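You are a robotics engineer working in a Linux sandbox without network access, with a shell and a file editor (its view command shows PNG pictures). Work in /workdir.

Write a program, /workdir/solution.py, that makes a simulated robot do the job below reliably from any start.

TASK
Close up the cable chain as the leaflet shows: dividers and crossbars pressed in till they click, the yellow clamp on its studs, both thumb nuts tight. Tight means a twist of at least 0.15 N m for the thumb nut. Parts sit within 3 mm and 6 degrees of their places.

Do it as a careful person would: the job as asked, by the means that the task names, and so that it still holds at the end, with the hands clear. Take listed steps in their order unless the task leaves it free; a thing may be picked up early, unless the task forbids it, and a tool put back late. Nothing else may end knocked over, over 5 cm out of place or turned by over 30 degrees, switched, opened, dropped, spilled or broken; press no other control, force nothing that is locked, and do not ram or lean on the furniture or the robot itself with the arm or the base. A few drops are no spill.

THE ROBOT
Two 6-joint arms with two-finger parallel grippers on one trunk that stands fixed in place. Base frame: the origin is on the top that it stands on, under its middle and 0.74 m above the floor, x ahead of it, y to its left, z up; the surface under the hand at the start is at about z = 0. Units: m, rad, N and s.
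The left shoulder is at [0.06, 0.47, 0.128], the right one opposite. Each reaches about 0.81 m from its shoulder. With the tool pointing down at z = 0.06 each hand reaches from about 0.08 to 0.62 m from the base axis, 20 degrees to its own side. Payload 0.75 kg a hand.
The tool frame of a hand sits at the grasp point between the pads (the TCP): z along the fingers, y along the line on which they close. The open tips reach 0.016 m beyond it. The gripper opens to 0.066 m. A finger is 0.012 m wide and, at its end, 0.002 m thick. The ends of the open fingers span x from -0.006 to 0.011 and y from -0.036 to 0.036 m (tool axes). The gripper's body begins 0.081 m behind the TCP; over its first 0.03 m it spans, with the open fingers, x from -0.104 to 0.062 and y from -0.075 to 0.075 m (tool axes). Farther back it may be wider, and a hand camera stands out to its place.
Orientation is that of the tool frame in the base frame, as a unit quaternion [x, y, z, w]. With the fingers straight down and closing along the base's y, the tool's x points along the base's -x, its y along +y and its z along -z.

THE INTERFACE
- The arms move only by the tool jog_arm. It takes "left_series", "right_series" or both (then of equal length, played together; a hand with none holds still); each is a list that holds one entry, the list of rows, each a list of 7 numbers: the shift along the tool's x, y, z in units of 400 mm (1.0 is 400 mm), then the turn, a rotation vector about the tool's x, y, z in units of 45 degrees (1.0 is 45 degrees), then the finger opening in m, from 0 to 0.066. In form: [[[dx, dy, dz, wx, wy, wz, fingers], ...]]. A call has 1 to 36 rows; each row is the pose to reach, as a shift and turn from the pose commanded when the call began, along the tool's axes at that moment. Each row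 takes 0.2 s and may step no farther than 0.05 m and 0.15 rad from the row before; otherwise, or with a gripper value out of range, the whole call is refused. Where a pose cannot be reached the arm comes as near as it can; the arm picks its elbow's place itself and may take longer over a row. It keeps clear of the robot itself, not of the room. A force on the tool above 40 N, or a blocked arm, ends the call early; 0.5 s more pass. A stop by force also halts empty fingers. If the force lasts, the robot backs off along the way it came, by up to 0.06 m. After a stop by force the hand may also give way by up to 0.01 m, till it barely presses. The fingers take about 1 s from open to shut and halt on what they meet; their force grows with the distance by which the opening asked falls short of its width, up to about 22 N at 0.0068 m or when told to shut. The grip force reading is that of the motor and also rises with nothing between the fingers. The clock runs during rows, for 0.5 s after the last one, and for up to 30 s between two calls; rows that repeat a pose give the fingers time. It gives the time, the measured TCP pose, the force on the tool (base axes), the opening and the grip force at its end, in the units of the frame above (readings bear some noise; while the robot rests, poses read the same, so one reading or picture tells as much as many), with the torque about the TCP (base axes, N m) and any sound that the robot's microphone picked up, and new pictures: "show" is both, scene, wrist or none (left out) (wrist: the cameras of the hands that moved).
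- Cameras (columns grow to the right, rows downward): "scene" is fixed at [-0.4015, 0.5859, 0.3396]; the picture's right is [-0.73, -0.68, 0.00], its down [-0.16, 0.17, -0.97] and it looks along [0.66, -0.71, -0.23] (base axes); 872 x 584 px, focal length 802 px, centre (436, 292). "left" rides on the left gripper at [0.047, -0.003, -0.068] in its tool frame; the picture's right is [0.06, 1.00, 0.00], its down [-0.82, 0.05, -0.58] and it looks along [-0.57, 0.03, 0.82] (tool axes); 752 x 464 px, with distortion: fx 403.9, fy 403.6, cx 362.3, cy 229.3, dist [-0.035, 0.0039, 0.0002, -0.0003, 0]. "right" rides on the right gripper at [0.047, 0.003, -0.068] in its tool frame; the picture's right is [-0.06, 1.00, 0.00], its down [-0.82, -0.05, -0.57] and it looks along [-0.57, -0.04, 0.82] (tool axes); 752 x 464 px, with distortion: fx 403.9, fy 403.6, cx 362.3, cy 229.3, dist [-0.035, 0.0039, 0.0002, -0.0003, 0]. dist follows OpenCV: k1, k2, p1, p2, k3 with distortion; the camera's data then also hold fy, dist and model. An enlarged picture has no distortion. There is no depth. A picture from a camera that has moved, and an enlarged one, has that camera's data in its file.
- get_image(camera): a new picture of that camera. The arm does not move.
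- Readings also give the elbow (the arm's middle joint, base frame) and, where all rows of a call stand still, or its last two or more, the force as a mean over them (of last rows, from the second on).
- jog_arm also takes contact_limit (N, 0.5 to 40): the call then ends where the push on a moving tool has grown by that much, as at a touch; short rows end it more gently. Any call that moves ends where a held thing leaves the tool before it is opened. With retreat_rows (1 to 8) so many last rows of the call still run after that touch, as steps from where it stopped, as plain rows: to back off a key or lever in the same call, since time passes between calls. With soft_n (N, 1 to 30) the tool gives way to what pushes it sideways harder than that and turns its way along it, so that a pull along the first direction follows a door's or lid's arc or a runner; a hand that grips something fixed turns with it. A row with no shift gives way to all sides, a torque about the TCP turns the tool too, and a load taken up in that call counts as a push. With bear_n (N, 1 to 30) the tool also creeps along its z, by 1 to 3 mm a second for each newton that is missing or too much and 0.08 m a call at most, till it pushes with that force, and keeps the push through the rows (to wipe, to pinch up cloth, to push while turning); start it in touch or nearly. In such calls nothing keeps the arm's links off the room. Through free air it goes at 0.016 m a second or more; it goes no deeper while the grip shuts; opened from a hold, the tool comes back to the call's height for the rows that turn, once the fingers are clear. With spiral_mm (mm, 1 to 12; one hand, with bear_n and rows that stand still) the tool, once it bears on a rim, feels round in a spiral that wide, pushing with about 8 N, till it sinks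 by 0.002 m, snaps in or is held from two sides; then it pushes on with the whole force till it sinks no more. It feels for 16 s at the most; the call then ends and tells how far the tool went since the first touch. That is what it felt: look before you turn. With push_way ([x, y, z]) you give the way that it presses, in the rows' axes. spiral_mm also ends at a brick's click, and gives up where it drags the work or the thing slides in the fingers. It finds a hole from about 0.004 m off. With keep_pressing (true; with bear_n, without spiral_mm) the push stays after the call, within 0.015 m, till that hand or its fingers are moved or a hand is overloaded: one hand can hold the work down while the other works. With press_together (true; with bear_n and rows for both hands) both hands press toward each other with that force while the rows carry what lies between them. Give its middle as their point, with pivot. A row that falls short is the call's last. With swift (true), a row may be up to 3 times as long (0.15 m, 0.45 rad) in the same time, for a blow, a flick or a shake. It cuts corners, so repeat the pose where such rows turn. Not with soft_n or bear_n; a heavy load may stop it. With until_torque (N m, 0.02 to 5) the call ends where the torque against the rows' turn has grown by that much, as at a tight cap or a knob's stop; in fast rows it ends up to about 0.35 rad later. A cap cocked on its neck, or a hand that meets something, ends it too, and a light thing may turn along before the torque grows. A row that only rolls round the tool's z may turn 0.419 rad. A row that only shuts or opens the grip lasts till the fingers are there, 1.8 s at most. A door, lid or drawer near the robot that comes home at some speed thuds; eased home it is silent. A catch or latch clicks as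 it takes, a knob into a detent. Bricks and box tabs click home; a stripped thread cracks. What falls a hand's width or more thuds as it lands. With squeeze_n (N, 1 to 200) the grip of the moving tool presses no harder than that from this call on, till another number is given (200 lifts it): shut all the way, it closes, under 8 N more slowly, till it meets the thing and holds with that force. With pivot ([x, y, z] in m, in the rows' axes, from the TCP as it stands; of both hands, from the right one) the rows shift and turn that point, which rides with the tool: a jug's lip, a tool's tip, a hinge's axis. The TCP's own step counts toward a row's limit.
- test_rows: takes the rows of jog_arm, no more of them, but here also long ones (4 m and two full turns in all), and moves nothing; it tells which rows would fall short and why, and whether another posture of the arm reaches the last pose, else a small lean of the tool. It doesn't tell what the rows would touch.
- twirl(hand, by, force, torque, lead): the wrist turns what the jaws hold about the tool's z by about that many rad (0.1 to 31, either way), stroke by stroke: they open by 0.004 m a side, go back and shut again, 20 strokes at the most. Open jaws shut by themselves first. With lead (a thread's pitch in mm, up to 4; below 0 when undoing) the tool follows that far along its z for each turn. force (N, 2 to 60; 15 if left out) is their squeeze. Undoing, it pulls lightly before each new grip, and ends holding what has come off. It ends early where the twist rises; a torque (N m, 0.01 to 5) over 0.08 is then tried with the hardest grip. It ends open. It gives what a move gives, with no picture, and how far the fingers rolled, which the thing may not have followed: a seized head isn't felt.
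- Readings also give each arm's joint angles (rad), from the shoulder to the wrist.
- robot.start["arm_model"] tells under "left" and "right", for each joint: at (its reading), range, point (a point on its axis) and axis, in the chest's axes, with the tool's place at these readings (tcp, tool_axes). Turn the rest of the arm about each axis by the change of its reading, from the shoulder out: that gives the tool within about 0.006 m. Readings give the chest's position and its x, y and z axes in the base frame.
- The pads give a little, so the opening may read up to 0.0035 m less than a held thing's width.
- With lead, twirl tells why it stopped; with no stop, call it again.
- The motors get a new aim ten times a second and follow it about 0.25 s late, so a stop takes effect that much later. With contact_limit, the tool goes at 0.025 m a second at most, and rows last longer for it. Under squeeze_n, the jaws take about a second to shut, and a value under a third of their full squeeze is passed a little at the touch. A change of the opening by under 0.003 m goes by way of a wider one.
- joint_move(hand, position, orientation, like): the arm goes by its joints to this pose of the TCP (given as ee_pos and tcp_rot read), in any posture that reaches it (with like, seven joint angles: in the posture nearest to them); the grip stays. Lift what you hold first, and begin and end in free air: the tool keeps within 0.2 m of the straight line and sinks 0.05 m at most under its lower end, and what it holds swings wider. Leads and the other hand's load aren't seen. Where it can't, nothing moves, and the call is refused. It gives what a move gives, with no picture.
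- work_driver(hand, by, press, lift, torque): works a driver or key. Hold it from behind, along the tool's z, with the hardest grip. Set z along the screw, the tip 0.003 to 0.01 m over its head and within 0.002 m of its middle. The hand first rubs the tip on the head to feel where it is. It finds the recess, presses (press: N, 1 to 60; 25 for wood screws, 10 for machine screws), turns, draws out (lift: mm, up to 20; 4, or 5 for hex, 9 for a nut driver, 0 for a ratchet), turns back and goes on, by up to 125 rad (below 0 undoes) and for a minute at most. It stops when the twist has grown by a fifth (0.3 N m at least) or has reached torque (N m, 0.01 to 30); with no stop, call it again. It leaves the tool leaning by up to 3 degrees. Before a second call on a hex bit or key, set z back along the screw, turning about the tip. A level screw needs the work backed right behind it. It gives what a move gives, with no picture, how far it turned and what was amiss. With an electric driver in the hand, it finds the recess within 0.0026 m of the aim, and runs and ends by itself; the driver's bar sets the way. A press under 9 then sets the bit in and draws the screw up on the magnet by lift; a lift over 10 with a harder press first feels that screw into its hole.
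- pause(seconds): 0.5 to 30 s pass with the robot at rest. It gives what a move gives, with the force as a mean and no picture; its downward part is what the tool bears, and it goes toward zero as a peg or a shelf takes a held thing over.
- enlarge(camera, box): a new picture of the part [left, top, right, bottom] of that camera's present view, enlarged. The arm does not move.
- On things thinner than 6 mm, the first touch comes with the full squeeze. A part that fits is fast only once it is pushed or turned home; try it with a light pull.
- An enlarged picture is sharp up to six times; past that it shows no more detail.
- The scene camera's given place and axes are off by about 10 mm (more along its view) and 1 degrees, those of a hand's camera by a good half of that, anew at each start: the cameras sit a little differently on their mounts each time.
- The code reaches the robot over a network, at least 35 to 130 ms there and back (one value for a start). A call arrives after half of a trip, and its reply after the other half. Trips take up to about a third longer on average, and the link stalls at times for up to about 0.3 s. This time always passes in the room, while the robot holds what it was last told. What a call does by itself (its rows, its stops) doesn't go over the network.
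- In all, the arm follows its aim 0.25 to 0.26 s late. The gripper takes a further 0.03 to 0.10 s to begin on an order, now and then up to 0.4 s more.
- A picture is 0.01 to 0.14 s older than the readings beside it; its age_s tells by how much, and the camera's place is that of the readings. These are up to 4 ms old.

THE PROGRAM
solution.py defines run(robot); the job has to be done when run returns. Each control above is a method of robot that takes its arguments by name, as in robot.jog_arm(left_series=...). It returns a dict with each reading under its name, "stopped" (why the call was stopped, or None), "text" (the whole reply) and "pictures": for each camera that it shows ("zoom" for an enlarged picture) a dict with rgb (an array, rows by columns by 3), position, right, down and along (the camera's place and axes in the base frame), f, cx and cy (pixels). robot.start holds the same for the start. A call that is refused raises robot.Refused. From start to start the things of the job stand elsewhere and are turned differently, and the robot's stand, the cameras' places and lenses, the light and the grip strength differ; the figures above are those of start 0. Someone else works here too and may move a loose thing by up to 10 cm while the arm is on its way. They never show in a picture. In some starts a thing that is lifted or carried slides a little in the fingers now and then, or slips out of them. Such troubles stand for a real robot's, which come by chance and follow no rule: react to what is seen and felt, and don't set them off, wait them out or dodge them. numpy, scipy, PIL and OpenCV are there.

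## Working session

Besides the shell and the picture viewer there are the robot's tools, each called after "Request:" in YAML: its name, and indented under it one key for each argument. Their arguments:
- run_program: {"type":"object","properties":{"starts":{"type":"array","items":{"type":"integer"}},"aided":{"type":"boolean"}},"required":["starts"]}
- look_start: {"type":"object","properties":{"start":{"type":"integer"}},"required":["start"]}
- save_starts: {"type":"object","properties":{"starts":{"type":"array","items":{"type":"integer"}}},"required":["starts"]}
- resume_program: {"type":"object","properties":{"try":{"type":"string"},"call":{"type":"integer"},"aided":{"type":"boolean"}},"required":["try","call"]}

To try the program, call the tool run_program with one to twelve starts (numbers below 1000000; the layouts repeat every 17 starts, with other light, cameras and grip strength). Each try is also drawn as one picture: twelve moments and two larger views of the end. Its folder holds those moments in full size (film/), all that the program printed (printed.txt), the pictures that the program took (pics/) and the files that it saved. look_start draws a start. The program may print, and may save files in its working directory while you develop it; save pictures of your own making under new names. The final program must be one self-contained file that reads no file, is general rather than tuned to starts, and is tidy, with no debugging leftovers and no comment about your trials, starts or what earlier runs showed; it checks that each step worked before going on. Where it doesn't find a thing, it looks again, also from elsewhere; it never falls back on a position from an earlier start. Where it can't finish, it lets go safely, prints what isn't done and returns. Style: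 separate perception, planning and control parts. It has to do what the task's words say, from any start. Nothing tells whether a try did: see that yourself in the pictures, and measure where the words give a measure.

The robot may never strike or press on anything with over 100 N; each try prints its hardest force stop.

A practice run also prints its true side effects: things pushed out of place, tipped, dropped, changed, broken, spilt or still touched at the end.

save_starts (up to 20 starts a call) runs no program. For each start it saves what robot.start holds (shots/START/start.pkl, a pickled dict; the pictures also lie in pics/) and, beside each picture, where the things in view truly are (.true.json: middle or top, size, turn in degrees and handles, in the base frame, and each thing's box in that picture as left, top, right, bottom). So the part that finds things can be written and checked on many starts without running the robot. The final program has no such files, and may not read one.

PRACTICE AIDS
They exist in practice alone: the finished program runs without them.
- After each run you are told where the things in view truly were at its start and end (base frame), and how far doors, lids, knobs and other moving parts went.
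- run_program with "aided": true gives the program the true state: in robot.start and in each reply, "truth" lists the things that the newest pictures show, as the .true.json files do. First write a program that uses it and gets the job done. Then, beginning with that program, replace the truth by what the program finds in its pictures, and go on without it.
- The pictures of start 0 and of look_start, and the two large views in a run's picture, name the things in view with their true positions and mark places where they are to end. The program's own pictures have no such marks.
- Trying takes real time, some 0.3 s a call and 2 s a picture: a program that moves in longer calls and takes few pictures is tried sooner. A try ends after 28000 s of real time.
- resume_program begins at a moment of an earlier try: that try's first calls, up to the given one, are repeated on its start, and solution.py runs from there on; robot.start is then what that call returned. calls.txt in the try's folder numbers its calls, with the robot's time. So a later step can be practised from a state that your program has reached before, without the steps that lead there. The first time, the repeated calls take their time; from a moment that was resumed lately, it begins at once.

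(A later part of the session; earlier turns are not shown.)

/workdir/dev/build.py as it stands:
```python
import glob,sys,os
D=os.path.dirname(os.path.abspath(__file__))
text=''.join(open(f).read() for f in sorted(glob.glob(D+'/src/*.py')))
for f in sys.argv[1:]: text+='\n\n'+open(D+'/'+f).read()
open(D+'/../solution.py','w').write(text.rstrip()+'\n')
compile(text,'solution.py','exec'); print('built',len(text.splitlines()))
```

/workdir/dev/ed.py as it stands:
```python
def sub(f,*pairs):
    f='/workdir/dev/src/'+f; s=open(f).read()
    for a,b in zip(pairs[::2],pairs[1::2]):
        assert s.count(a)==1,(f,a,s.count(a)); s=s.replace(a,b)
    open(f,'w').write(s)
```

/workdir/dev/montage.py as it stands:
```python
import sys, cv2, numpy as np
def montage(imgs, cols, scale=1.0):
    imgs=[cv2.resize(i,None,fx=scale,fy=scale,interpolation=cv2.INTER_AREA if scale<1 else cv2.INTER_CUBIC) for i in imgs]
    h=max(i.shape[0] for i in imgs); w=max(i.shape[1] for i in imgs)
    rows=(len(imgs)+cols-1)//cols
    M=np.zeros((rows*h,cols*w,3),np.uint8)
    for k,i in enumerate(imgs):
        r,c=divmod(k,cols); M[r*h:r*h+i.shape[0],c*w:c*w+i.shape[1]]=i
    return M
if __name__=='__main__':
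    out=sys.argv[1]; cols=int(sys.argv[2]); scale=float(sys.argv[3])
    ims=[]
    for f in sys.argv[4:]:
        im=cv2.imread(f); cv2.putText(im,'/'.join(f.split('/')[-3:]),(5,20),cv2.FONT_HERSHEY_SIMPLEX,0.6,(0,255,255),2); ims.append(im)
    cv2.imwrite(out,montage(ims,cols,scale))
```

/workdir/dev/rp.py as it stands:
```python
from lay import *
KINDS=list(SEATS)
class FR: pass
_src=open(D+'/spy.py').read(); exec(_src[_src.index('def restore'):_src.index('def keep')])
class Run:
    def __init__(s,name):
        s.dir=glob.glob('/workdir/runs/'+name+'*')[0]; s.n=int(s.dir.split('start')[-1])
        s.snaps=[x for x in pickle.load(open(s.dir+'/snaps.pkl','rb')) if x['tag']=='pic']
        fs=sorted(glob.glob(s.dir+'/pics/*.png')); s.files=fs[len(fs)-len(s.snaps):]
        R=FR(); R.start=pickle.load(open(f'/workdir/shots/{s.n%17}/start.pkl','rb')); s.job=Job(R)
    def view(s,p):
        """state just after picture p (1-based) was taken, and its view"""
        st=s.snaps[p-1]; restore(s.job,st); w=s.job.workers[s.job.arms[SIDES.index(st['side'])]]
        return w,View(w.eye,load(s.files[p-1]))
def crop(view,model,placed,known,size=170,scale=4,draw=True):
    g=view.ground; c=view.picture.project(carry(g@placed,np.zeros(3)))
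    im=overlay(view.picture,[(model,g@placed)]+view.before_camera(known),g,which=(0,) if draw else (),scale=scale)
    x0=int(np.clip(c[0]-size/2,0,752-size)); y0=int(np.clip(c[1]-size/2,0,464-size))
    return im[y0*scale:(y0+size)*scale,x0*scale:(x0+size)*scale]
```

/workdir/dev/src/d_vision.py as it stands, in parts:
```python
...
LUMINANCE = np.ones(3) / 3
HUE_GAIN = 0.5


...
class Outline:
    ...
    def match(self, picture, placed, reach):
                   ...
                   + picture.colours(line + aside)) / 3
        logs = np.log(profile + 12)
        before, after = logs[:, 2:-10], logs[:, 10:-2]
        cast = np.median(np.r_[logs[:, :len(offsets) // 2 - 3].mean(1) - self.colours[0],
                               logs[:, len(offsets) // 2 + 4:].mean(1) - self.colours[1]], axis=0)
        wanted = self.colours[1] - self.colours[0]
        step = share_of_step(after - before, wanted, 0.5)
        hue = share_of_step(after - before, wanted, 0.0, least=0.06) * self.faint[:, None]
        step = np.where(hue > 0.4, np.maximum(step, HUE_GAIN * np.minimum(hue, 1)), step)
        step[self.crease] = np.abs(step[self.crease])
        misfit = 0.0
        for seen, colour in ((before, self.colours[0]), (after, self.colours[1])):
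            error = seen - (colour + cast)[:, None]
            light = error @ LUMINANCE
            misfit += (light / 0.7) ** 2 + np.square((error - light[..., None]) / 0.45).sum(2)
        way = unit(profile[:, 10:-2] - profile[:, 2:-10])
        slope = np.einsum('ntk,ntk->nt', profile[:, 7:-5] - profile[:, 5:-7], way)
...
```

```bash
cd /workdir/dev; cat > _e.py <<'E'
from ed import sub
sub('d_vision.py',"HUE_GAIN = 0.5\n","","HUE_GAIN * np.minimum","0.5 * np.minimum")
E
python3 _e.py; diff -r src_073 src; time (OMP_NUM_THREADS=1 python3 t77.py 071 0749 0 0 & OMP_NUM_THREADS=1 python3 t77.py 071 0749 1 0; wait)
```

```text
diff -r src_073/d_vision.py src/d_vision.py
7c7,17
< SHADOWLESS = np.eye(3) - 0.5 * LUMINANCE    # halves what lightness adds to a colour's logarithm
---
> 
> 
> def share_of_step(seen, wanted, lightness, least=0.0):
>     """How much of a wanted step in a colour's logarithm each of the steps seen makes up.
> 
>     `lightness` is the weight of that against hue. Wanted steps under `least` count for little.
>     """
>     weights = np.eye(3) - (1 - lightness) * LUMINANCE
>     wanted = wanted @ weights
>     return np.einsum('ntk,nk->nt', seen @ weights,
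>                      wanted / (np.square(wanted).sum(1, keepdims=True) + least ** 2))
134a145
>         self.faint = np.isin(material[1:3, keep], (MATERIAL['nut'], MATERIAL['table'])).all(0)
159a171
>         In shadow the table may be darker than a nut, so there the step in hue alone will do.
173,175c185,188
<         wanted = (self.colours[1] - self.colours[0]) @ SHADOWLESS
<         step = np.einsum('ntk,nk->nt', (after - before) @ SHADOWLESS,
<                          wanted / np.square(wanted).sum(1, keepdims=True))
---
>         wanted = self.colours[1] - self.colours[0]
>         step = share_of_step(after - before, wanted, 0.5)
>         hue = share_of_step(after - before, wanted, 0.0, least=0.06) * self.faint[:, None]
>         step = np.where(hue > 0.4, np.maximum(step, 0.5 * np.minimum(hue, 1)), step)
071_start281 0 [0, 0, 0, 0] leaf [0. 0.] st [ 0. -6.  0.]
071_start276 0 [0, 0, 0, 0] leaf [0. 0.] st [ 2. -1. -1.]
071_start283 0 [1, 0, 0, 0] leaf [0. 0.] st [-3. -1. -0.]
071_start282 0 [0, 0, 0, 0] leaf [0. 0.] st [5. 3. 0.]
071_start285 0 [0, 0, 0, 0] leaf [0. 0.] st [ 3. -1. -0.]
071_start284 0 [0, 0, 0, 0] leaf [0. 0.] st [ 5. -1. -1.]
071_start287 0 [0, 0, 0, 0] leaf [0. 0.] st [-5.  3.  1.]
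071_start286 0 [0, 0, 0, 0] leaf [0. 0.] st [ 3. -4. -0.]
071_start290 0 [0, 0, 0, 0] leaf [0. 0.] st [ 5. -2.  0.]
071_start288 0 [0, 0, 0, 0] leaf [0. 0.] st [ 0. -3. -1.]
071_start292 0 [0, 0, 0, 0] leaf [0. 0.] st [ 3. -2. -0.] OFF thumb nut [-270.   21.    7.] by 126
071_start291 0 [0, 0, 0, 0] leaf [0. 0.] st [-1. -4. -1.]
072_start294 0 [0, 0, 0, 0] leaf [0. 0.] st [1. 2. 0.]
072_start293 0 [0, 0, 0, 0] leaf [0. 0.] st [ 2. -1. -1.]
072_start296 0 [0, 0, 0, 0] leaf [ 3. -2.] st [ 1. -0. -0.]
072_start295 0 [0, 0, 0, 0] leaf [0. 2.] st [ 2. -1. -1.]
072_start298 0 [0, 0, 0, 0] leaf [0. 0.] st [ 1. -5.  0.]
072_start297 0 [0, 0, 0, 0] leaf [0. 0.] st [7. 1. 0.]
072_start300 0 [0, 0, 0, 0] leaf [0. 0.] st [-2. -1. -1.]
072_start299 0 [0, 0, 0, 0] leaf [0. 0.] st [ 5.  3. -0.]
072_start302 0 [0, 0, 0, 0] leaf [0. 0.] st [ 3. -1. -0.]
072_start301 0 [0, 0, 0, 0] leaf [0. 0.] st [ 5. -1. -0.]
072_start304 0 [0, 0, 0, 0] leaf [0. 0.] st [-5.  2.  1.]
072_start303 0 [0, 0, 0, 0] leaf [0. 0.] st [ 3. -4. -1.]
real	3m46.835s
user	7m23.971s
sys	0m1.786s
```

```bash
cd /workdir/dev; grep -A9 "survey" ../runs/071_start292/trace.txt | head -10; grep "thumb nut" ../runs/071_start292/trace.txt | head -12 | cut -c1-140; OMP_NUM_THREADS=1 python3 t77.py 074 075 0 0; python3 build.py; awk 'length>100' ../solution.py | wc -l
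```

```text
[29 66s p12] survey [408.1  23.4  -0.2   0.1  -0.1  -0.6] [0, 0, 0, 0] leaflet [107.5 -45.    0.    0.    0.   -2. ] 
    crossbar [-66.2 330.7  11.8   0.4   0.9   2. ] 
    crossbar [-107.5  333.9   11.7    1.2   -1.9   -0.1] 
    crossbar [135.3 288.4   2.6  -1.3   0.6   8.6] 
    crossbar [-231.3  294.3    4.3   -1.7   -0.8  -35. ] 
    crossbar [ -4.1 334.   12.3   0.7   3.4  -0.7] 
    clamp [ -15.9 -400.8    9.5   -0.6   -0.8  -56. ] 
    thumb nut [-269.9   21.4    7.4    0.6    0.2   -2.1] 
    thumb nut [-243.5 -101.1    6.9    0.1    0.1   -3.2]
[29 66s p12] ===== divider [17. 90. 23.]
    thumb nut [-269.9   21.4    7.4    0.6    0.2   -2.1] 
    thumb nut [-243.5 -101.1    6.9    0.1    0.1   -3.2]
[348 524s p72] ===== thumb nut [ -58. -215.   42.]
[350 528s p73]     fit thumb nut 1.00 117 at [-244.1 -101.3    8.4] change [-0.6 -0.2  1.5 -0.2  0.2  0.3]
[352 530s p74]     fit thumb nut 1.00 176 at [-244.4 -101.7    8.6] change [-0.3 -0.4  0.2  0.   0.1 -0.2]
[358 539s p75]     fit thumb nut 0.91 138 at [ -58.2 -216.    80.7] change [-0.2 -0.  -0.  -0.1 -0.2  0.1]
[360 541s p76]     fit thumb nut 0.92 142 at [ -58.3 -214.7   60.1] change [ 0.   0.  -0.1  0.1  0.1 -0.1]
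[368 554s p77]     fit thumb nut 0.97 160 at [ -58.1 -215.1   47.9] change [ 0.3 -0.5 -1.3 -0.5 -1.1 -0.2]
[418 650s p78]     fit thumb nut 0.92 139 at [ -58.1 -214.9   41.8] change [ -0.1   0.1  -0.2  -0.    0.3 -10.2]
[418 650s p78] ===== thumb nut [  58. -215.   42.]
[420 655s p79]     fit thumb nut 1.00 121 at [-270.9   20.7    8.4] change [-1.  -0.7  0.9 -0.4  0.1  1.2]
[422 656s p80]     fit thumb nut 0.99 178 at [-270.8   20.3    8.6] change [ 0.1 -0.4  0.3 -0.1  0.  -0.4]
074_start305 0 [0, 0, 0, 0] leaf [0. 0.] st [ 2. -1.  0.]
built 2517
0
```

Request:
run_program:
  starts: [305,314,315,316,317,318,319,320,321,322,323,324]

```text
start 305: the program ran to its end; ended at 754 s after 494 calls; force stops 0; side effects: none; picture: runs/075_start305/film.png
truly, at the start (base frame, m): hose clamp middle [0.446, -0.299, 0.009], turned -160.0 degrees; hose divider middle [0.155, 0.185, 0.026], turned 0.0 degrees; hose divider middle [0.155, 0.141, 0.026], turned 0.0 degrees; hose divider middle [0.155, 0.097, 0.026], turned 0.0 degrees; hose divider middle [0.155, 0.053, 0.026], turned 0.0 degrees; hose divider middle [0.155, 0.009, 0.026], turned 0.0 degrees; hose divider middle [0.155, -0.035, 0.026], turned 0.0 degrees; crossbar middle [0.072, 0.318, 0.004], turned 24.0 degrees; crossbar middle [0.198, 0.408, 0.012], turned 0.0 degrees; crossbar middle [0.242, 0.403, 0.012], turned 1.0 degrees; crossbar middle [0.302, 0.408, 0.012], turned -1.0 degrees; crossbar middle [0.423, 0.367, 0.004], turned -13.0 degrees; thumb nut middle [0.37, -0.235, 0.008], turned 99.0 degrees; thumb nut middle [0.394, -0.027, 0.008], turned -125.0 degrees; cable chain leaflet middle [0.55, 0.009, 0.133], turned -89.0 degrees
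truly, at the end (base frame, m): hose clamp middle [0.305, -0.14, 0.025], turned -90.0 degrees; hose divider middle [0.322, 0.165, 0.023], turned -90.0 degrees; hose divider middle [0.288, 0.165, 0.023], turned 89.0 degrees; hose divider middle [0.322, 0.045, 0.023], turned -90.0 degrees; hose divider middle [0.288, 0.045, 0.023], turned 90.0 degrees; crossbar middle [0.305, 0.105, 0.05], turned 90.0 degrees; crossbar middle [0.305, 0.165, 0.05], turned -90.0 degrees; crossbar middle [0.305, 0.045, 0.05], turned 90.0 degrees; crossbar middle [0.305, -0.015, 0.05], turned 90.0 degrees; crossbar middle [0.305, -0.075, 0.05], turned 90.0 degrees; thumb nut middle [0.363, -0.14, 0.042], turned 142.0 degrees
left arm is held up
The cable chain is closed up.

start 314: the program ran to its end; ended at 889 s after 600 calls; force stops 0; side effects: none; picture: runs/075_start314/film.png
truly, at the start (base frame, m): hose clamp middle [0.12, -0.181, 0.009], turned 62.0 degrees; hose divider middle [0.255, 0.235, 0.026], turned 0.0 degrees; hose divider middle [0.255, 0.191, 0.026], turned 0.0 degrees; hose divider middle [0.255, 0.147, 0.026], turned 0.0 degrees; hose divider middle [0.255, 0.103, 0.026], turned 0.0 degrees; hose divider middle [0.255, 0.059, 0.026], turned 0.0 degrees; hose divider middle [0.255, 0.015, 0.026], turned 0.0 degrees; crossbar middle [0.152, 0.319, 0.004], turned 23.0 degrees; crossbar middle [0.229, 0.392, 0.009], turned -10.0 degrees; crossbar middle [0.349, 0.454, 0.012], turned 2.0 degrees; crossbar middle [0.518, 0.357, 0.004], turned 0.0 degrees; crossbar middle [0.498, 0.493, 0.004], turned 22.0 degrees; thumb nut middle [0.487, 0.09, 0.008], turned -88.0 degrees; thumb nut middle [0.419, -0.237, 0.008], turned -150.0 degrees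; cable chain leaflet middle [0.644, 0.1, 0.133], turned -90.0 degrees
truly, at the end (base frame, m): hose clamp middle [0.405, -0.09, 0.025], turned -90.0 degrees; hose divider middle [0.422, 0.215, 0.023], turned -90.0 degrees; hose divider middle [0.388, 0.215, 0.023], turned 90.0 degrees; hose divider middle [0.388, -0.025, 0.023], turned 90.0 degrees; hose divider middle [0.422, 0.095, 0.023], turned -90.0 degrees; hose divider middle [0.388, 0.095, 0.023], turned -90.0 degrees; hose divider middle [0.422, -0.025, 0.023], turned -90.0 degrees; crossbar middle [0.405, 0.095, 0.05], turned 90.0 degrees; crossbar middle [0.405, 0.035, 0.051], turned 90.0 degrees; crossbar middle [0.405, 0.155, 0.05], turned 90.0 degrees; crossbar middle [0.405, 0.215, 0.05], turned 90.0 degrees; crossbar middle [0.405, -0.025, 0.05], turned -90.0 degrees; thumb nut middle [0.463, -0.09, 0.042], turned 141.0 degrees; thumb nut middle [0.347, -0.09, 0.042], turned 85.0 degrees
The cable chain is closed up.

start 315: the program ran to its end; ended at 817 s after 577 calls; force stops 0; side effects: none; picture: runs/075_start315/film.png
truly, at the start (base frame, m): hose clamp middle [0.23, -0.188, 0.009], turned -16.0 degrees; hose divider middle [0.255, 0.185, 0.026], turned 0.0 degrees; hose divider middle [0.255, 0.141, 0.026], turned 0.0 degrees; hose divider middle [0.255, 0.097, 0.026], turned 0.0 degrees; hose divider middle [0.255, 0.053, 0.026], turned 0.0 degrees; hose divider middle [0.255, 0.009, 0.026], turned 0.0 degrees; hose divider middle [0.255, -0.035, 0.026], turned 0.0 degrees; crossbar middle [0.15, 0.305, 0.004], turned 15.0 degrees; crossbar middle [0.237, 0.343, 0.01], turned -4.0 degrees; crossbar middle [0.35, 0.402, 0.012], turned 1.0 degrees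; crossbar middle [0.39, 0.402, 0.012], turned 1.0 degrees; crossbar middle [0.513, 0.359, 0.004], turned -13.0 degrees; thumb nut middle [0.397, -0.23, 0.008], turned -55.0 degrees; thumb nut middle [0.403, -0.348, 0.008], turned 15.0 degrees; cable chain leaflet middle [0.605, -0.028, 0.133], turned -84.0 degrees
truly, at the end (base frame, m): hose clamp middle [0.405, -0.14, 0.025], turned 90.0 degrees; hose divider middle [0.422, 0.165, 0.023], turned -90.0 degrees; hose divider middle [0.388, 0.165, 0.023], turned 89.0 degrees; hose divider middle [0.388, -0.075, 0.023], turned 90.0 degrees; hose divider middle [0.388, 0.045, 0.023], turned 90.0 degrees; hose divider middle [0.422, -0.075, 0.023], turned 90.0 degrees; crossbar middle [0.405, 0.165, 0.05], turned 90.0 degrees; crossbar middle [0.405, 0.045, 0.05], turned -90.0 degrees; crossbar middle [0.405, -0.075, 0.05], turned 90.0 degrees; crossbar middle [0.405, 0.105, 0.05], turned 90.0 degrees; crossbar middle [0.405, -0.015, 0.05], turned 90.0 degrees; thumb nut middle [0.347, -0.14, 0.042], turned 170.0 degrees; thumb nut middle [0.463, -0.14, 0.042], turned -67.0 degrees
The cable chain is closed up.

start 316: the program ran to its end; ended at 827 s after 522 calls; force stops 0; side effects: none; picture: runs/075_start316/film.png
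truly, at the start (base frame, m): hose clamp middle [0.215, -0.337, 0.009], turned -164.0 degrees; hose divider middle [0.155, 0.035, 0.026], turned 0.0 degrees; hose divider middle [0.155, -0.009, 0.026], turned 0.0 degrees; hose divider middle [0.155, -0.053, 0.026], turned 0.0 degrees; hose divider middle [0.155, -0.097, 0.026], turned 0.0 degrees; hose divider middle [0.155, -0.141, 0.026], turned 0.0 degrees; hose divider middle [0.155, -0.185, 0.026], turned 0.0 degrees; crossbar middle [0.061, 0.249, 0.004], turned -12.0 degrees; crossbar middle [0.198, 0.258, 0.012], turned 0.0 degrees; crossbar middle [0.257, 0.254, 0.012], turned 2.0 degrees; crossbar middle [0.301, 0.256, 0.012], turned -4.0 degrees; crossbar middle [0.48, 0.222, 0.004], turned -4.0 degrees; thumb nut middle [0.38, -0.091, 0.008], turned -8.0 degrees; thumb nut middle [0.335, -0.385, 0.008], turned -176.0 degrees; cable chain leaflet middle [0.541, -0.068, 0.133], turned -91.0 degrees
truly, at the end (base frame, m): hose clamp middle [0.305, -0.29, 0.025], turned -91.0 degrees; hose divider middle [0.322, 0.015, 0.023], turned -90.0 degrees; hose divider middle [0.288, 0.015, 0.023], turned 90.0 degrees; hose divider middle [0.288, -0.225, 0.023], turned -90.0 degrees; hose divider middle [0.322, -0.105, 0.023], turned 90.0 degrees; hose divider middle [0.288, -0.105, 0.023], turned -90.0 degrees; hose divider middle [0.322, -0.225, 0.023], turned -90.0 degrees; crossbar middle [0.305, -0.045, 0.05], turned 90.0 degrees; crossbar middle [0.305, -0.225, 0.05], turned -90.0 degrees; crossbar middle [0.305, -0.165, 0.05], turned -90.0 degrees; crossbar middle [0.305, -0.105, 0.05], turned 90.0 degrees; crossbar middle [0.305, 0.015, 0.05], turned 90.0 degrees; thumb nut middle [0.363, -0.29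, 0.042], turned -100.0 degrees; thumb nut middle [0.247, -0.29, 0.042], turned 81.0 degrees; cable chain leaflet middle [0.541, -0.068, 0.133], turned -91.0 degrees
The cable chain is closed up.

start 317: the program ran to its end; ended at 737 s after 503 calls; force stops 0; side effects: none; picture: runs/075_start317/film.png
truly, at the start (base frame, m): hose clamp middle [0.483, -0.406, 0.009], turned 159.0 degrees; hose divider middle [0.255, 0.085, 0.026], turned 0.0 degrees; hose divider middle [0.255, 0.041, 0.026], turned 0.0 degrees; hose divider middle [0.255, -0.003, 0.026], turned 0.0 degrees; hose divider middle [0.255, -0.047, 0.026], turned 0.0 degrees; hose divider middle [0.255, -0.091, 0.026], turned 0.0 degrees; hose divider middle [0.255, -0.135, 0.026], turned 0.0 degrees; crossbar middle [0.152, 0.291, 0.004], turned -37.0 degrees; crossbar middle [0.298, 0.308, 0.012], turned 0.0 degrees; crossbar middle [0.36, 0.308, 0.012], turned 1.0 degrees; crossbar middle [0.402, 0.308, 0.012], turned -1.0 degrees; crossbar middle [0.55, 0.314, 0.004], turned 7.0 degrees; thumb nut middle [0.331, -0.325, 0.008], turned -158.0 degrees; thumb nut middle [0.33, -0.406, 0.008], turned 131.0 degrees; cable chain leaflet middle [0.635, -0.051, 0.133], turned -88.0 degrees
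truly, at the end (base frame, m): hose clamp middle [0.405, -0.24, 0.025], turned 90.0 degrees; hose divider middle [0.422, 0.065, 0.023], turned -90.0 degrees; hose divider middle [0.388, 0.065, 0.023], turned -90.0 degrees; hose divider middle [0.388, -0.175, 0.023], turned -90.0 degrees; hose divider middle [0.422, -0.055, 0.023], turned 90.0 degrees; hose divider middle [0.388, -0.055, 0.023], turned -90.0 degrees; hose divider middle [0.422, -0.175, 0.023], turned -90.0 degrees; crossbar middle [0.405, 0.005, 0.05], turned -90.0 degrees; crossbar middle [0.405, 0.065, 0.05], turned 90.0 degrees; crossbar middle [0.405, -0.175, 0.05], turned 90.0 degrees; crossbar middle [0.405, -0.115, 0.05], turned -90.0 degrees; crossbar middle [0.405, -0.055, 0.05], turned 90.0 degrees; thumb nut middle [0.347, -0.24, 0.042], turned -97.0 degrees; thumb nut middle [0.463, -0.24, 0.042], turned 52.0 degrees
The cable chain is closed up.

start 318: the program ran to its end; ended at 772 s after 518 calls; force stops 0; side effects: none; picture: runs/075_start318/film.png
truly, at the start (base frame, m): hose clamp middle [0.219, -0.393, 0.009], turned 39.0 degrees; hose divider middle [0.155, 0.135, 0.026], turned 0.0 degrees; hose divider middle [0.155, 0.091, 0.026], turned 0.0 degrees; hose divider middle [0.155, 0.047, 0.026], turned 0.0 degrees; hose divider middle [0.155, 0.003, 0.026], turned 0.0 degrees; hose divider middle [0.155, -0.041, 0.026], turned 0.0 degrees; hose divider middle [0.155, -0.085, 0.026], turned 0.0 degrees; crossbar middle [0.042, 0.255, 0.004], turned 2.0 degrees; crossbar middle [0.183, 0.353, 0.012], turned -2.0 degrees; crossbar middle [0.25, 0.355, 0.012], turned 0.0 degrees; crossbar middle [0.302, 0.358, 0.012], turned -1.0 degrees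; crossbar middle [0.474, 0.324, 0.004], turned -11.0 degrees; thumb nut middle [0.44, -0.408, 0.008], turned -75.0 degrees; thumb nut middle [0.071, -0.046, 0.008], turned 128.0 degrees; cable chain leaflet middle [0.507, -0.11, 0.133], turned -95.0 degrees
truly, at the end (base frame, m): hose clamp middle [0.305, -0.19, 0.025], turned 90.0 degrees; hose divider middle [0.322, 0.115, 0.023], turned -90.0 degrees; hose divider middle [0.288, 0.115, 0.023], turned 90.0 degrees; hose divider middle [0.322, -0.005, 0.023], turned 90.0 degrees; hose divider middle [0.288, -0.005, 0.023], turned -90.0 degrees; crossbar middle [0.305, 0.055, 0.05], turned 90.0 degrees; crossbar middle [0.305, 0.115, 0.05], turned -90.0 degrees; crossbar middle [0.305, -0.005, 0.05], turned -90.0 degrees; crossbar middle [0.305, -0.125, 0.05], turned 90.0 degrees; crossbar middle [0.305, -0.065, 0.05], turned 90.0 degrees; thumb nut middle [0.247, -0.19, 0.042], turned 110.0 degrees; thumb nut middle [0.363, -0.19, 0.042], turned 36.0 degrees; cable chain leaflet middle [0.507, -0.11, 0.133], turned -95.0 degrees
a clamp is not where it was
The cable chain is closed up.

start 319: the program ran to its end; ended at 894 s after 589 calls; force stops 0; side effects: none; picture: runs/075_start319/film.png
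truly, at the start (base frame, m): hose clamp middle [0.354, -0.321, 0.009], turned -51.0 degrees; hose divider middle [0.205, 0.135, 0.026], turned 0.0 degrees; hose divider middle [0.205, 0.091, 0.026], turned 0.0 degrees; hose divider middle [0.205, 0.047, 0.026], turned 0.0 degrees; hose divider middle [0.205, 0.003, 0.026], turned 0.0 degrees; hose divider middle [0.205, -0.041, 0.026], turned 0.0 degrees; hose divider middle [0.205, -0.085, 0.026], turned 0.0 degrees; crossbar middle [0.175, 0.278, 0.008], turned 22.0 degrees; crossbar middle [0.248, 0.358, 0.012], turned 0.0 degrees; crossbar middle [0.286, 0.354, 0.012], turned 0.0 degrees; crossbar middle [0.352, 0.358, 0.012], turned -1.0 degrees; crossbar middle [0.53, 0.219, 0.004], turned -4.0 degrees; thumb nut middle [0.261, -0.256, 0.008], turned 166.0 degrees; thumb nut middle [0.072, -0.087, 0.008], turned 166.0 degrees; cable chain leaflet middle [0.59, -0.071, 0.133], turned -89.0 degrees
truly, at the end (base frame, m): hose clamp middle [0.355, -0.19, 0.025], turned 90.0 degrees; hose divider middle [0.372, 0.115, 0.023], turned -90.0 degrees; hose divider middle [0.338, 0.115, 0.023], turned 90.0 degrees; hose divider middle [0.372, -0.005, 0.023], turned 90.0 degrees; hose divider middle [0.338, -0.005, 0.023], turned 90.0 degrees; crossbar middle [0.355, 0.115, 0.05], turned 90.0 degrees; crossbar middle [0.355, 0.055, 0.05], turned -90.0 degrees; crossbar middle [0.355, -0.005, 0.05], turned -90.0 degrees; crossbar middle [0.355, -0.125, 0.05], turned 90.0 degrees; crossbar middle [0.355, -0.065, 0.05], turned 90.0 degrees; thumb nut middle [0.297, -0.19, 0.042], turned 49.0 degrees; thumb nut middle [0.413, -0.19, 0.042], turned 25.0 degrees
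left arm stopped in row 7 (left hand): the held thing left the tool; the commanded pose is now the measured one
the crossbar does not go home
The cable chain is closed up.

start 320: the program ran to its end; ended at 810 s after 502 calls; force stops 0; side effects: none; picture: runs/075_start320/film.png
truly, at the start (base frame, m): hose clamp middle [0.135, -0.265, 0.009], turned -175.0 degrees; hose divider middle [0.255, 0.035, 0.026], turned 0.0 degrees; hose divider middle [0.255, -0.009, 0.026], turned 0.0 degrees; hose divider middle [0.255, -0.053, 0.026], turned 0.0 degrees; hose divider middle [0.255, -0.097, 0.026], turned 0.0 degrees; hose divider middle [0.255, -0.141, 0.026], turned 0.0 degrees; hose divider middle [0.255, -0.185, 0.026], turned 0.0 degrees; crossbar middle [0.218, 0.173, 0.004], turned 27.0 degrees; crossbar middle [0.298, 0.258, 0.012], turned 0.0 degrees; crossbar middle [0.35, 0.252, 0.012], turned 1.0 degrees; crossbar middle [0.402, 0.258, 0.012], turned -1.0 degrees; crossbar middle [0.539, 0.203, 0.004], turned 14.0 degrees; thumb nut middle [0.374, -0.464, 0.008], turned 135.0 degrees; thumb nut middle [0.178, -0.124, 0.008], turned 106.0 degrees
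truly, at the end (base frame, m): hose clamp middle [0.405, -0.291, 0.025], turned 90.0 degrees; hose divider middle [0.422, 0.015, 0.023], turned -90.0 degrees; hose divider middle [0.388, 0.015, 0.023], turned 90.0 degrees; hose divider middle [0.388, -0.225, 0.023], turned 90.0 degrees; hose divider middle [0.422, -0.105, 0.023], turned 91.0 degrees; hose divider middle [0.388, -0.105, 0.023], turned -90.0 degrees; hose divider middle [0.422, -0.225, 0.023], turned -90.0 degrees; crossbar middle [0.405, -0.225, 0.05], turned -90.0 degrees; crossbar middle [0.405, -0.165, 0.05], turned -90.0 degrees; crossbar middle [0.405, -0.105, 0.05], turned -90.0 degrees; crossbar middle [0.405, 0.015, 0.05], turned 90.0 degrees; crossbar middle [0.405, -0.045, 0.05], turned 90.0 degrees; thumb nut middle [0.347, -0.29, 0.042], turned 177.0 degrees; thumb nut middle [0.463, -0.29, 0.042], turned 46.0 degrees
The cable chain is closed up.

start 321: the program ran to its end; ended at 859 s after 598 calls; force stops 0; side effects: none; picture: runs/075_start321/film.png
truly, at the start (base frame, m): hose clamp middle [0.21, -0.258, 0.009], turned -75.0 degrees; hose divider middle [0.255, 0.135, 0.026], turned 0.0 degrees; hose divider middle [0.255, 0.091, 0.026], turned 0.0 degrees; hose divider middle [0.255, 0.047, 0.026], turned 0.0 degrees; hose divider middle [0.255, 0.003, 0.026], turned 0.0 degrees; hose divider middle [0.255, -0.041, 0.026], turned 0.0 degrees; hose divider middle [0.255, -0.085, 0.026], turned 0.0 degrees; crossbar middle [0.244, 0.281, 0.009], turned 10.0 degrees; crossbar middle [0.298, 0.358, 0.012], turned 0.0 degrees; crossbar middle [0.35, 0.352, 0.012], turned 1.0 degrees; crossbar middle [0.402, 0.358, 0.012], turned -1.0 degrees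; crossbar middle [0.576, 0.316, 0.004], turned -12.0 degrees; thumb nut middle [0.319, -0.004, 0.008], turned 50.0 degrees; thumb nut middle [0.456, -0.356, 0.008], turned 102.0 degrees; cable chain leaflet middle [0.62, 0.016, 0.133], turned -91.0 degrees
truly, at the end (base frame, m): hose clamp middle [0.405, -0.19, 0.025], turned 90.0 degrees; hose divider middle [0.422, 0.115, 0.023], turned -91.0 degrees; hose divider middle [0.388, 0.115, 0.023], turned 90.0 degrees; hose divider middle [0.388, -0.125, 0.023], turned -91.0 degrees; hose divider middle [0.422, -0.005, 0.023], turned 90.0 degrees; hose divider middle [0.388, -0.005, 0.023], turned -90.0 degrees; hose divider middle [0.422, -0.125, 0.023], turned -90.0 degrees; crossbar middle [0.405, 0.055, 0.05], turned 90.0 degrees; crossbar middle [0.405, -0.005, 0.05], turned -90.0 degrees; crossbar middle [0.405, -0.125, 0.05], turned 90.0 degrees; crossbar middle [0.405, -0.065, 0.05], turned 90.0 degrees; crossbar middle [0.405, 0.115, 0.05], turned 90.0 degrees; thumb nut middle [0.347, -0.19, 0.042], turned -70.0 degrees; thumb nut middle [0.463, -0.19, 0.042], turned 49.0 degrees
the crossbar slipped out
The cable chain is closed up.

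start 322: the program ran to its end; ended at 715 s after 497 calls; force stops 0; side effects: none; picture: runs/075_start322/film.png
truly, at the start (base frame, m): hose clamp middle [0.446, -0.299, 0.009], turned -160.0 degrees; hose divider middle [0.155, 0.185, 0.026], turned 0.0 degrees; hose divider middle [0.155, 0.141, 0.026], turned 0.0 degrees; hose divider middle [0.155, 0.097, 0.026], turned 0.0 degrees; hose divider middle [0.155, 0.053, 0.026], turned 0.0 degrees; hose divider middle [0.155, 0.009, 0.026], turned 0.0 degrees; hose divider middle [0.155, -0.035, 0.026], turned 0.0 degrees; crossbar middle [0.072, 0.318, 0.004], turned 24.0 degrees; crossbar middle [0.198, 0.408, 0.012], turned 0.0 degrees; crossbar middle [0.242, 0.403, 0.012], turned 1.0 degrees; crossbar middle [0.302, 0.408, 0.012], turned -1.0 degrees; crossbar middle [0.423, 0.367, 0.004], turned -13.0 degrees; thumb nut middle [0.37, -0.235, 0.008], turned 99.0 degrees; thumb nut middle [0.394, -0.027, 0.008], turned -125.0 degrees; cable chain leaflet middle [0.55, 0.009, 0.133], turned -89.0 degrees
truly, at the end (base frame, m): hose clamp middle [0.305, -0.14, 0.025], turned -91.0 degrees; hose divider middle [0.322, 0.165, 0.023], turned -90.0 degrees; hose divider middle [0.288, 0.165, 0.023], turned 90.0 degrees; hose divider middle [0.288, -0.075, 0.023], turned -90.0 degrees; hose divider middle [0.322, 0.045, 0.023], turned -90.0 degrees; hose divider middle [0.288, 0.045, 0.023], turned 90.0 degrees; hose divider middle [0.322, -0.075, 0.023], turned -90.0 degrees; crossbar middle [0.305, 0.105, 0.05], turned 90.0 degrees; crossbar middle [0.305, 0.165, 0.05], turned -90.0 degrees; crossbar middle [0.305, 0.045, 0.05], turned 90.0 degrees; crossbar middle [0.305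, -0.015, 0.05], turned -90.0 degrees; crossbar middle [0.305, -0.075, 0.05], turned 90.0 degrees; thumb nut middle [0.247, -0.14, 0.042], turned -4.0 degrees; thumb nut middle [0.363, -0.14, 0.042], turned 139.0 degrees
The cable chain is closed up.

start 323: the program ran to its end; ended at 1156 s after 582 calls; force stops 0; side effects: none; picture: runs/075_start323/film.png
truly, at the start (base frame, m): hose clamp middle [0.254, -0.441, 0.009], turned -126.0 degrees; hose divider middle [0.205, 0.085, 0.026], turned 0.0 degrees; hose divider middle [0.205, 0.041, 0.026], turned 0.0 degrees; hose divider middle [0.205, -0.003, 0.026], turned 0.0 degrees; hose divider middle [0.205, -0.047, 0.026], turned 0.0 degrees; hose divider middle [0.205, -0.091, 0.026], turned 0.0 degrees; hose divider middle [0.205, -0.135, 0.026], turned 0.0 degrees; crossbar middle [0.136, 0.229, 0.004], turned 34.0 degrees; crossbar middle [0.216, 0.307, 0.012], turned 2.0 degrees; crossbar middle [0.26, 0.23, 0.009], turned -2.0 degrees; crossbar middle [0.352, 0.308, 0.012], turned -1.0 degrees; crossbar middle [0.43, 0.242, 0.009], turned 2.0 degrees; thumb nut middle [0.453, -0.04, 0.008], turned 101.0 degrees; thumb nut middle [0.411, -0.265, 0.009], turned -167.0 degrees; cable chain leaflet middle [0.596, -0.009, 0.133], turned -87.0 degrees
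truly, at the end (base frame, m): hose clamp middle [0.355, -0.24, 0.025], turned -90.0 degrees; hose divider middle [0.372, 0.065, 0.023], turned -90.0 degrees; hose divider middle [0.338, 0.065, 0.023], turned 90.0 degrees; hose divider middle [0.338, -0.175, 0.023], turned -90.0 degrees; hose divider middle [0.372, -0.055, 0.023], turned 90.0 degrees; hose divider middle [0.338, -0.055, 0.023], turned 90.0 degrees; hose divider middle [0.372, -0.175, 0.023], turned -90.0 degrees; crossbar middle [0.355, 0.065, 0.05], turned 90.0 degrees; crossbar middle [0.355, -0.055, 0.05], turned -90.0 degrees; crossbar middle [0.355, -0.175, 0.05], turned 90.0 degrees; crossbar middle [0.355, -0.115, 0.05], turned -90.0 degrees; crossbar middle [0.355, 0.005, 0.05], turned -90.0 degrees; thumb nut middle [0.297, -0.24, 0.042], turned -35.0 degrees; thumb nut middle [0.411, -0.265, 0.009], turned -167.0 degrees
right arm stopped in row 4 (right hand): the held thing left the tool; the commanded pose is now the measured one
missed the thumb nut
the fingers do not get around the thumb nut
a thumb nut is not where it was
right arm stopped in row 4 (right hand): the held thing left the tool; the commanded pose is now the measured one
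missed the thumb nut
the fingers do not get around the thumb nut
a thumb nut is not where it was
right arm stopped in row 4 (right hand): the held thing left the tool; the commanded pose is now the measured one
Not fitted: 1 thumb nut(s).

start 324: the program ran to its end; ended at 813 s after 531 calls; force stops 0; side effects: none; picture: runs/075_start324/film.png
truly, at the start (base frame, m): hose clamp middle [0.099, -0.282, 0.009], turned -81.0 degrees; hose divider middle [0.205, 0.135, 0.026], turned 0.0 degrees; hose divider middle [0.205, 0.091, 0.026], turned 0.0 degrees; hose divider middle [0.205, 0.047, 0.026], turned 0.0 degrees; hose divider middle [0.205, 0.003, 0.026], turned 0.0 degrees; hose divider middle [0.205, -0.041, 0.026], turned 0.0 degrees; hose divider middle [0.205, -0.085, 0.026], turned 0.0 degrees; crossbar middle [0.139, 0.337, 0.004], turned 14.0 degrees; crossbar middle [0.248, 0.358, 0.012], turned 0.0 degrees; crossbar middle [0.3, 0.352, 0.012], turned 1.0 degrees; crossbar middle [0.467, 0.308, 0.004], turned -27.0 degrees; crossbar middle [0.392, 0.355, 0.012], turned -2.0 degrees; thumb nut middle [0.382, -0.298, 0.008], turned 81.0 degrees; thumb nut middle [0.27, -0.269, 0.008], turned -156.0 degrees; cable chain leaflet middle [0.558, -0.044, 0.133], turned -90.0 degrees
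truly, at the end (base frame, m): hose clamp middle [0.355, -0.19, 0.025], turned -90.0 degrees; hose divider middle [0.372, 0.115, 0.023], turned -90.0 degrees; hose divider middle [0.338, 0.115, 0.023], turned 90.0 degrees; hose divider middle [0.338, -0.125, 0.023], turned 90.0 degrees; hose divider middle [0.372, -0.005, 0.023], turned 90.0 degrees; hose divider middle [0.338, -0.005, 0.023], turned 90.0 degrees; hose divider middle [0.372, -0.125, 0.023], turned 90.0 degrees; crossbar middle [0.355, 0.115, 0.05], turned 90.0 degrees; crossbar middle [0.355, 0.055, 0.05], turned -90.0 degrees; crossbar middle [0.355, -0.125, 0.05], turned -90.0 degrees; crossbar middle [0.355, -0.065, 0.05], turned 90.0 degrees; crossbar middle [0.355, -0.005, 0.05], turned -90.0 degrees; thumb nut middle [0.413, -0.19, 0.042], turned -12.0 degrees; thumb nut middle [0.297, -0.19, 0.042], turned 81.0 degrees
The cable chain is closed up.
```

```bash
cd /workdir/dev; ls ../runs/075_start305/film; cat > fin.py <<'E'
import glob,cv2,sys
from montage import montage
ims=[]
for a in sys.argv[2:]:
    run,ks=a.split(':'); d=glob.glob('/workdir/runs/'+run+'*')[0]
    calls=[l.split() for l in open(d+'/calls.txt')]
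    pics=[(int(c[0]),c[1]) for c in calls if c[3]=='get_image']; fs=sorted(glob.glob(d+'/pics/*.png'))[3:]
    for k in ks.split(','):
        k=int(k); im=cv2.imread(fs[k]); cv2.putText(im,'%s #%d call %d %ss'%(run[-3:],k,*pics[k]),(5,20),cv2.FONT_HERSHEY_SIMPLEX,0.6,(0,255,255),2); ims.append(im)
cv2.imwrite('/tmp/m.png',montage(ims,2 if len(ims)<5 else 3,float(sys.argv[1])))
E
python3 fin.py 0.62 075_start305:-7,-6,-1 075_start314:-7,-6,-1 075_start319:-7,-6,-1; grep -v "jog_arm\|get_image" ../runs/075_start305/calls.txt | tr '\n' ';'
```

```text
00_0s.png
01_31s.png
02_86s.png
03_112s.png
04_140s.png
05_181s.png
06_240s.png
07_298s.png
08_383s.png
09_477s.png
10_621s.png
11_754s.png
1 0.8 s joint_move;2 1.7 s joint_move;156 254.7 s test_rows;178 285.4 s test_rows;179 285.9 s test_rows;180 286.3 s test_rows;181 286.8 s test_rows;182 286.9 s test_rows;212 328.0 s test_rows;213 328.4 s test_rows;214 328.7 s test_rows;215 329.1 s test_rows;216 329.2 s test_rows;217 329.3 s test_rows;245 373.5 s test_rows;246 373.8 s test_rows;247 374.0 s test_rows;248 374.2 s test_rows;249 374.4 s test_rows;250 374.5 s test_rows;255 387.9 s joint_move;258 389.7 s joint_move;259 390.6 s joint_move;263 394.0 s test_rows;264 394.2 s test_rows;265 394.3 s test_rows;266 394.6 s test_rows;267 394.8 s test_rows;268 395.0 s test_rows;269 395.3 s test_rows;270 395.6 s test_rows;298 433.6 s test_rows;299 433.8 s test_rows;300 434.4 s test_rows;409 612.3 s joint_move;480 733.7 s joint_move;
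```

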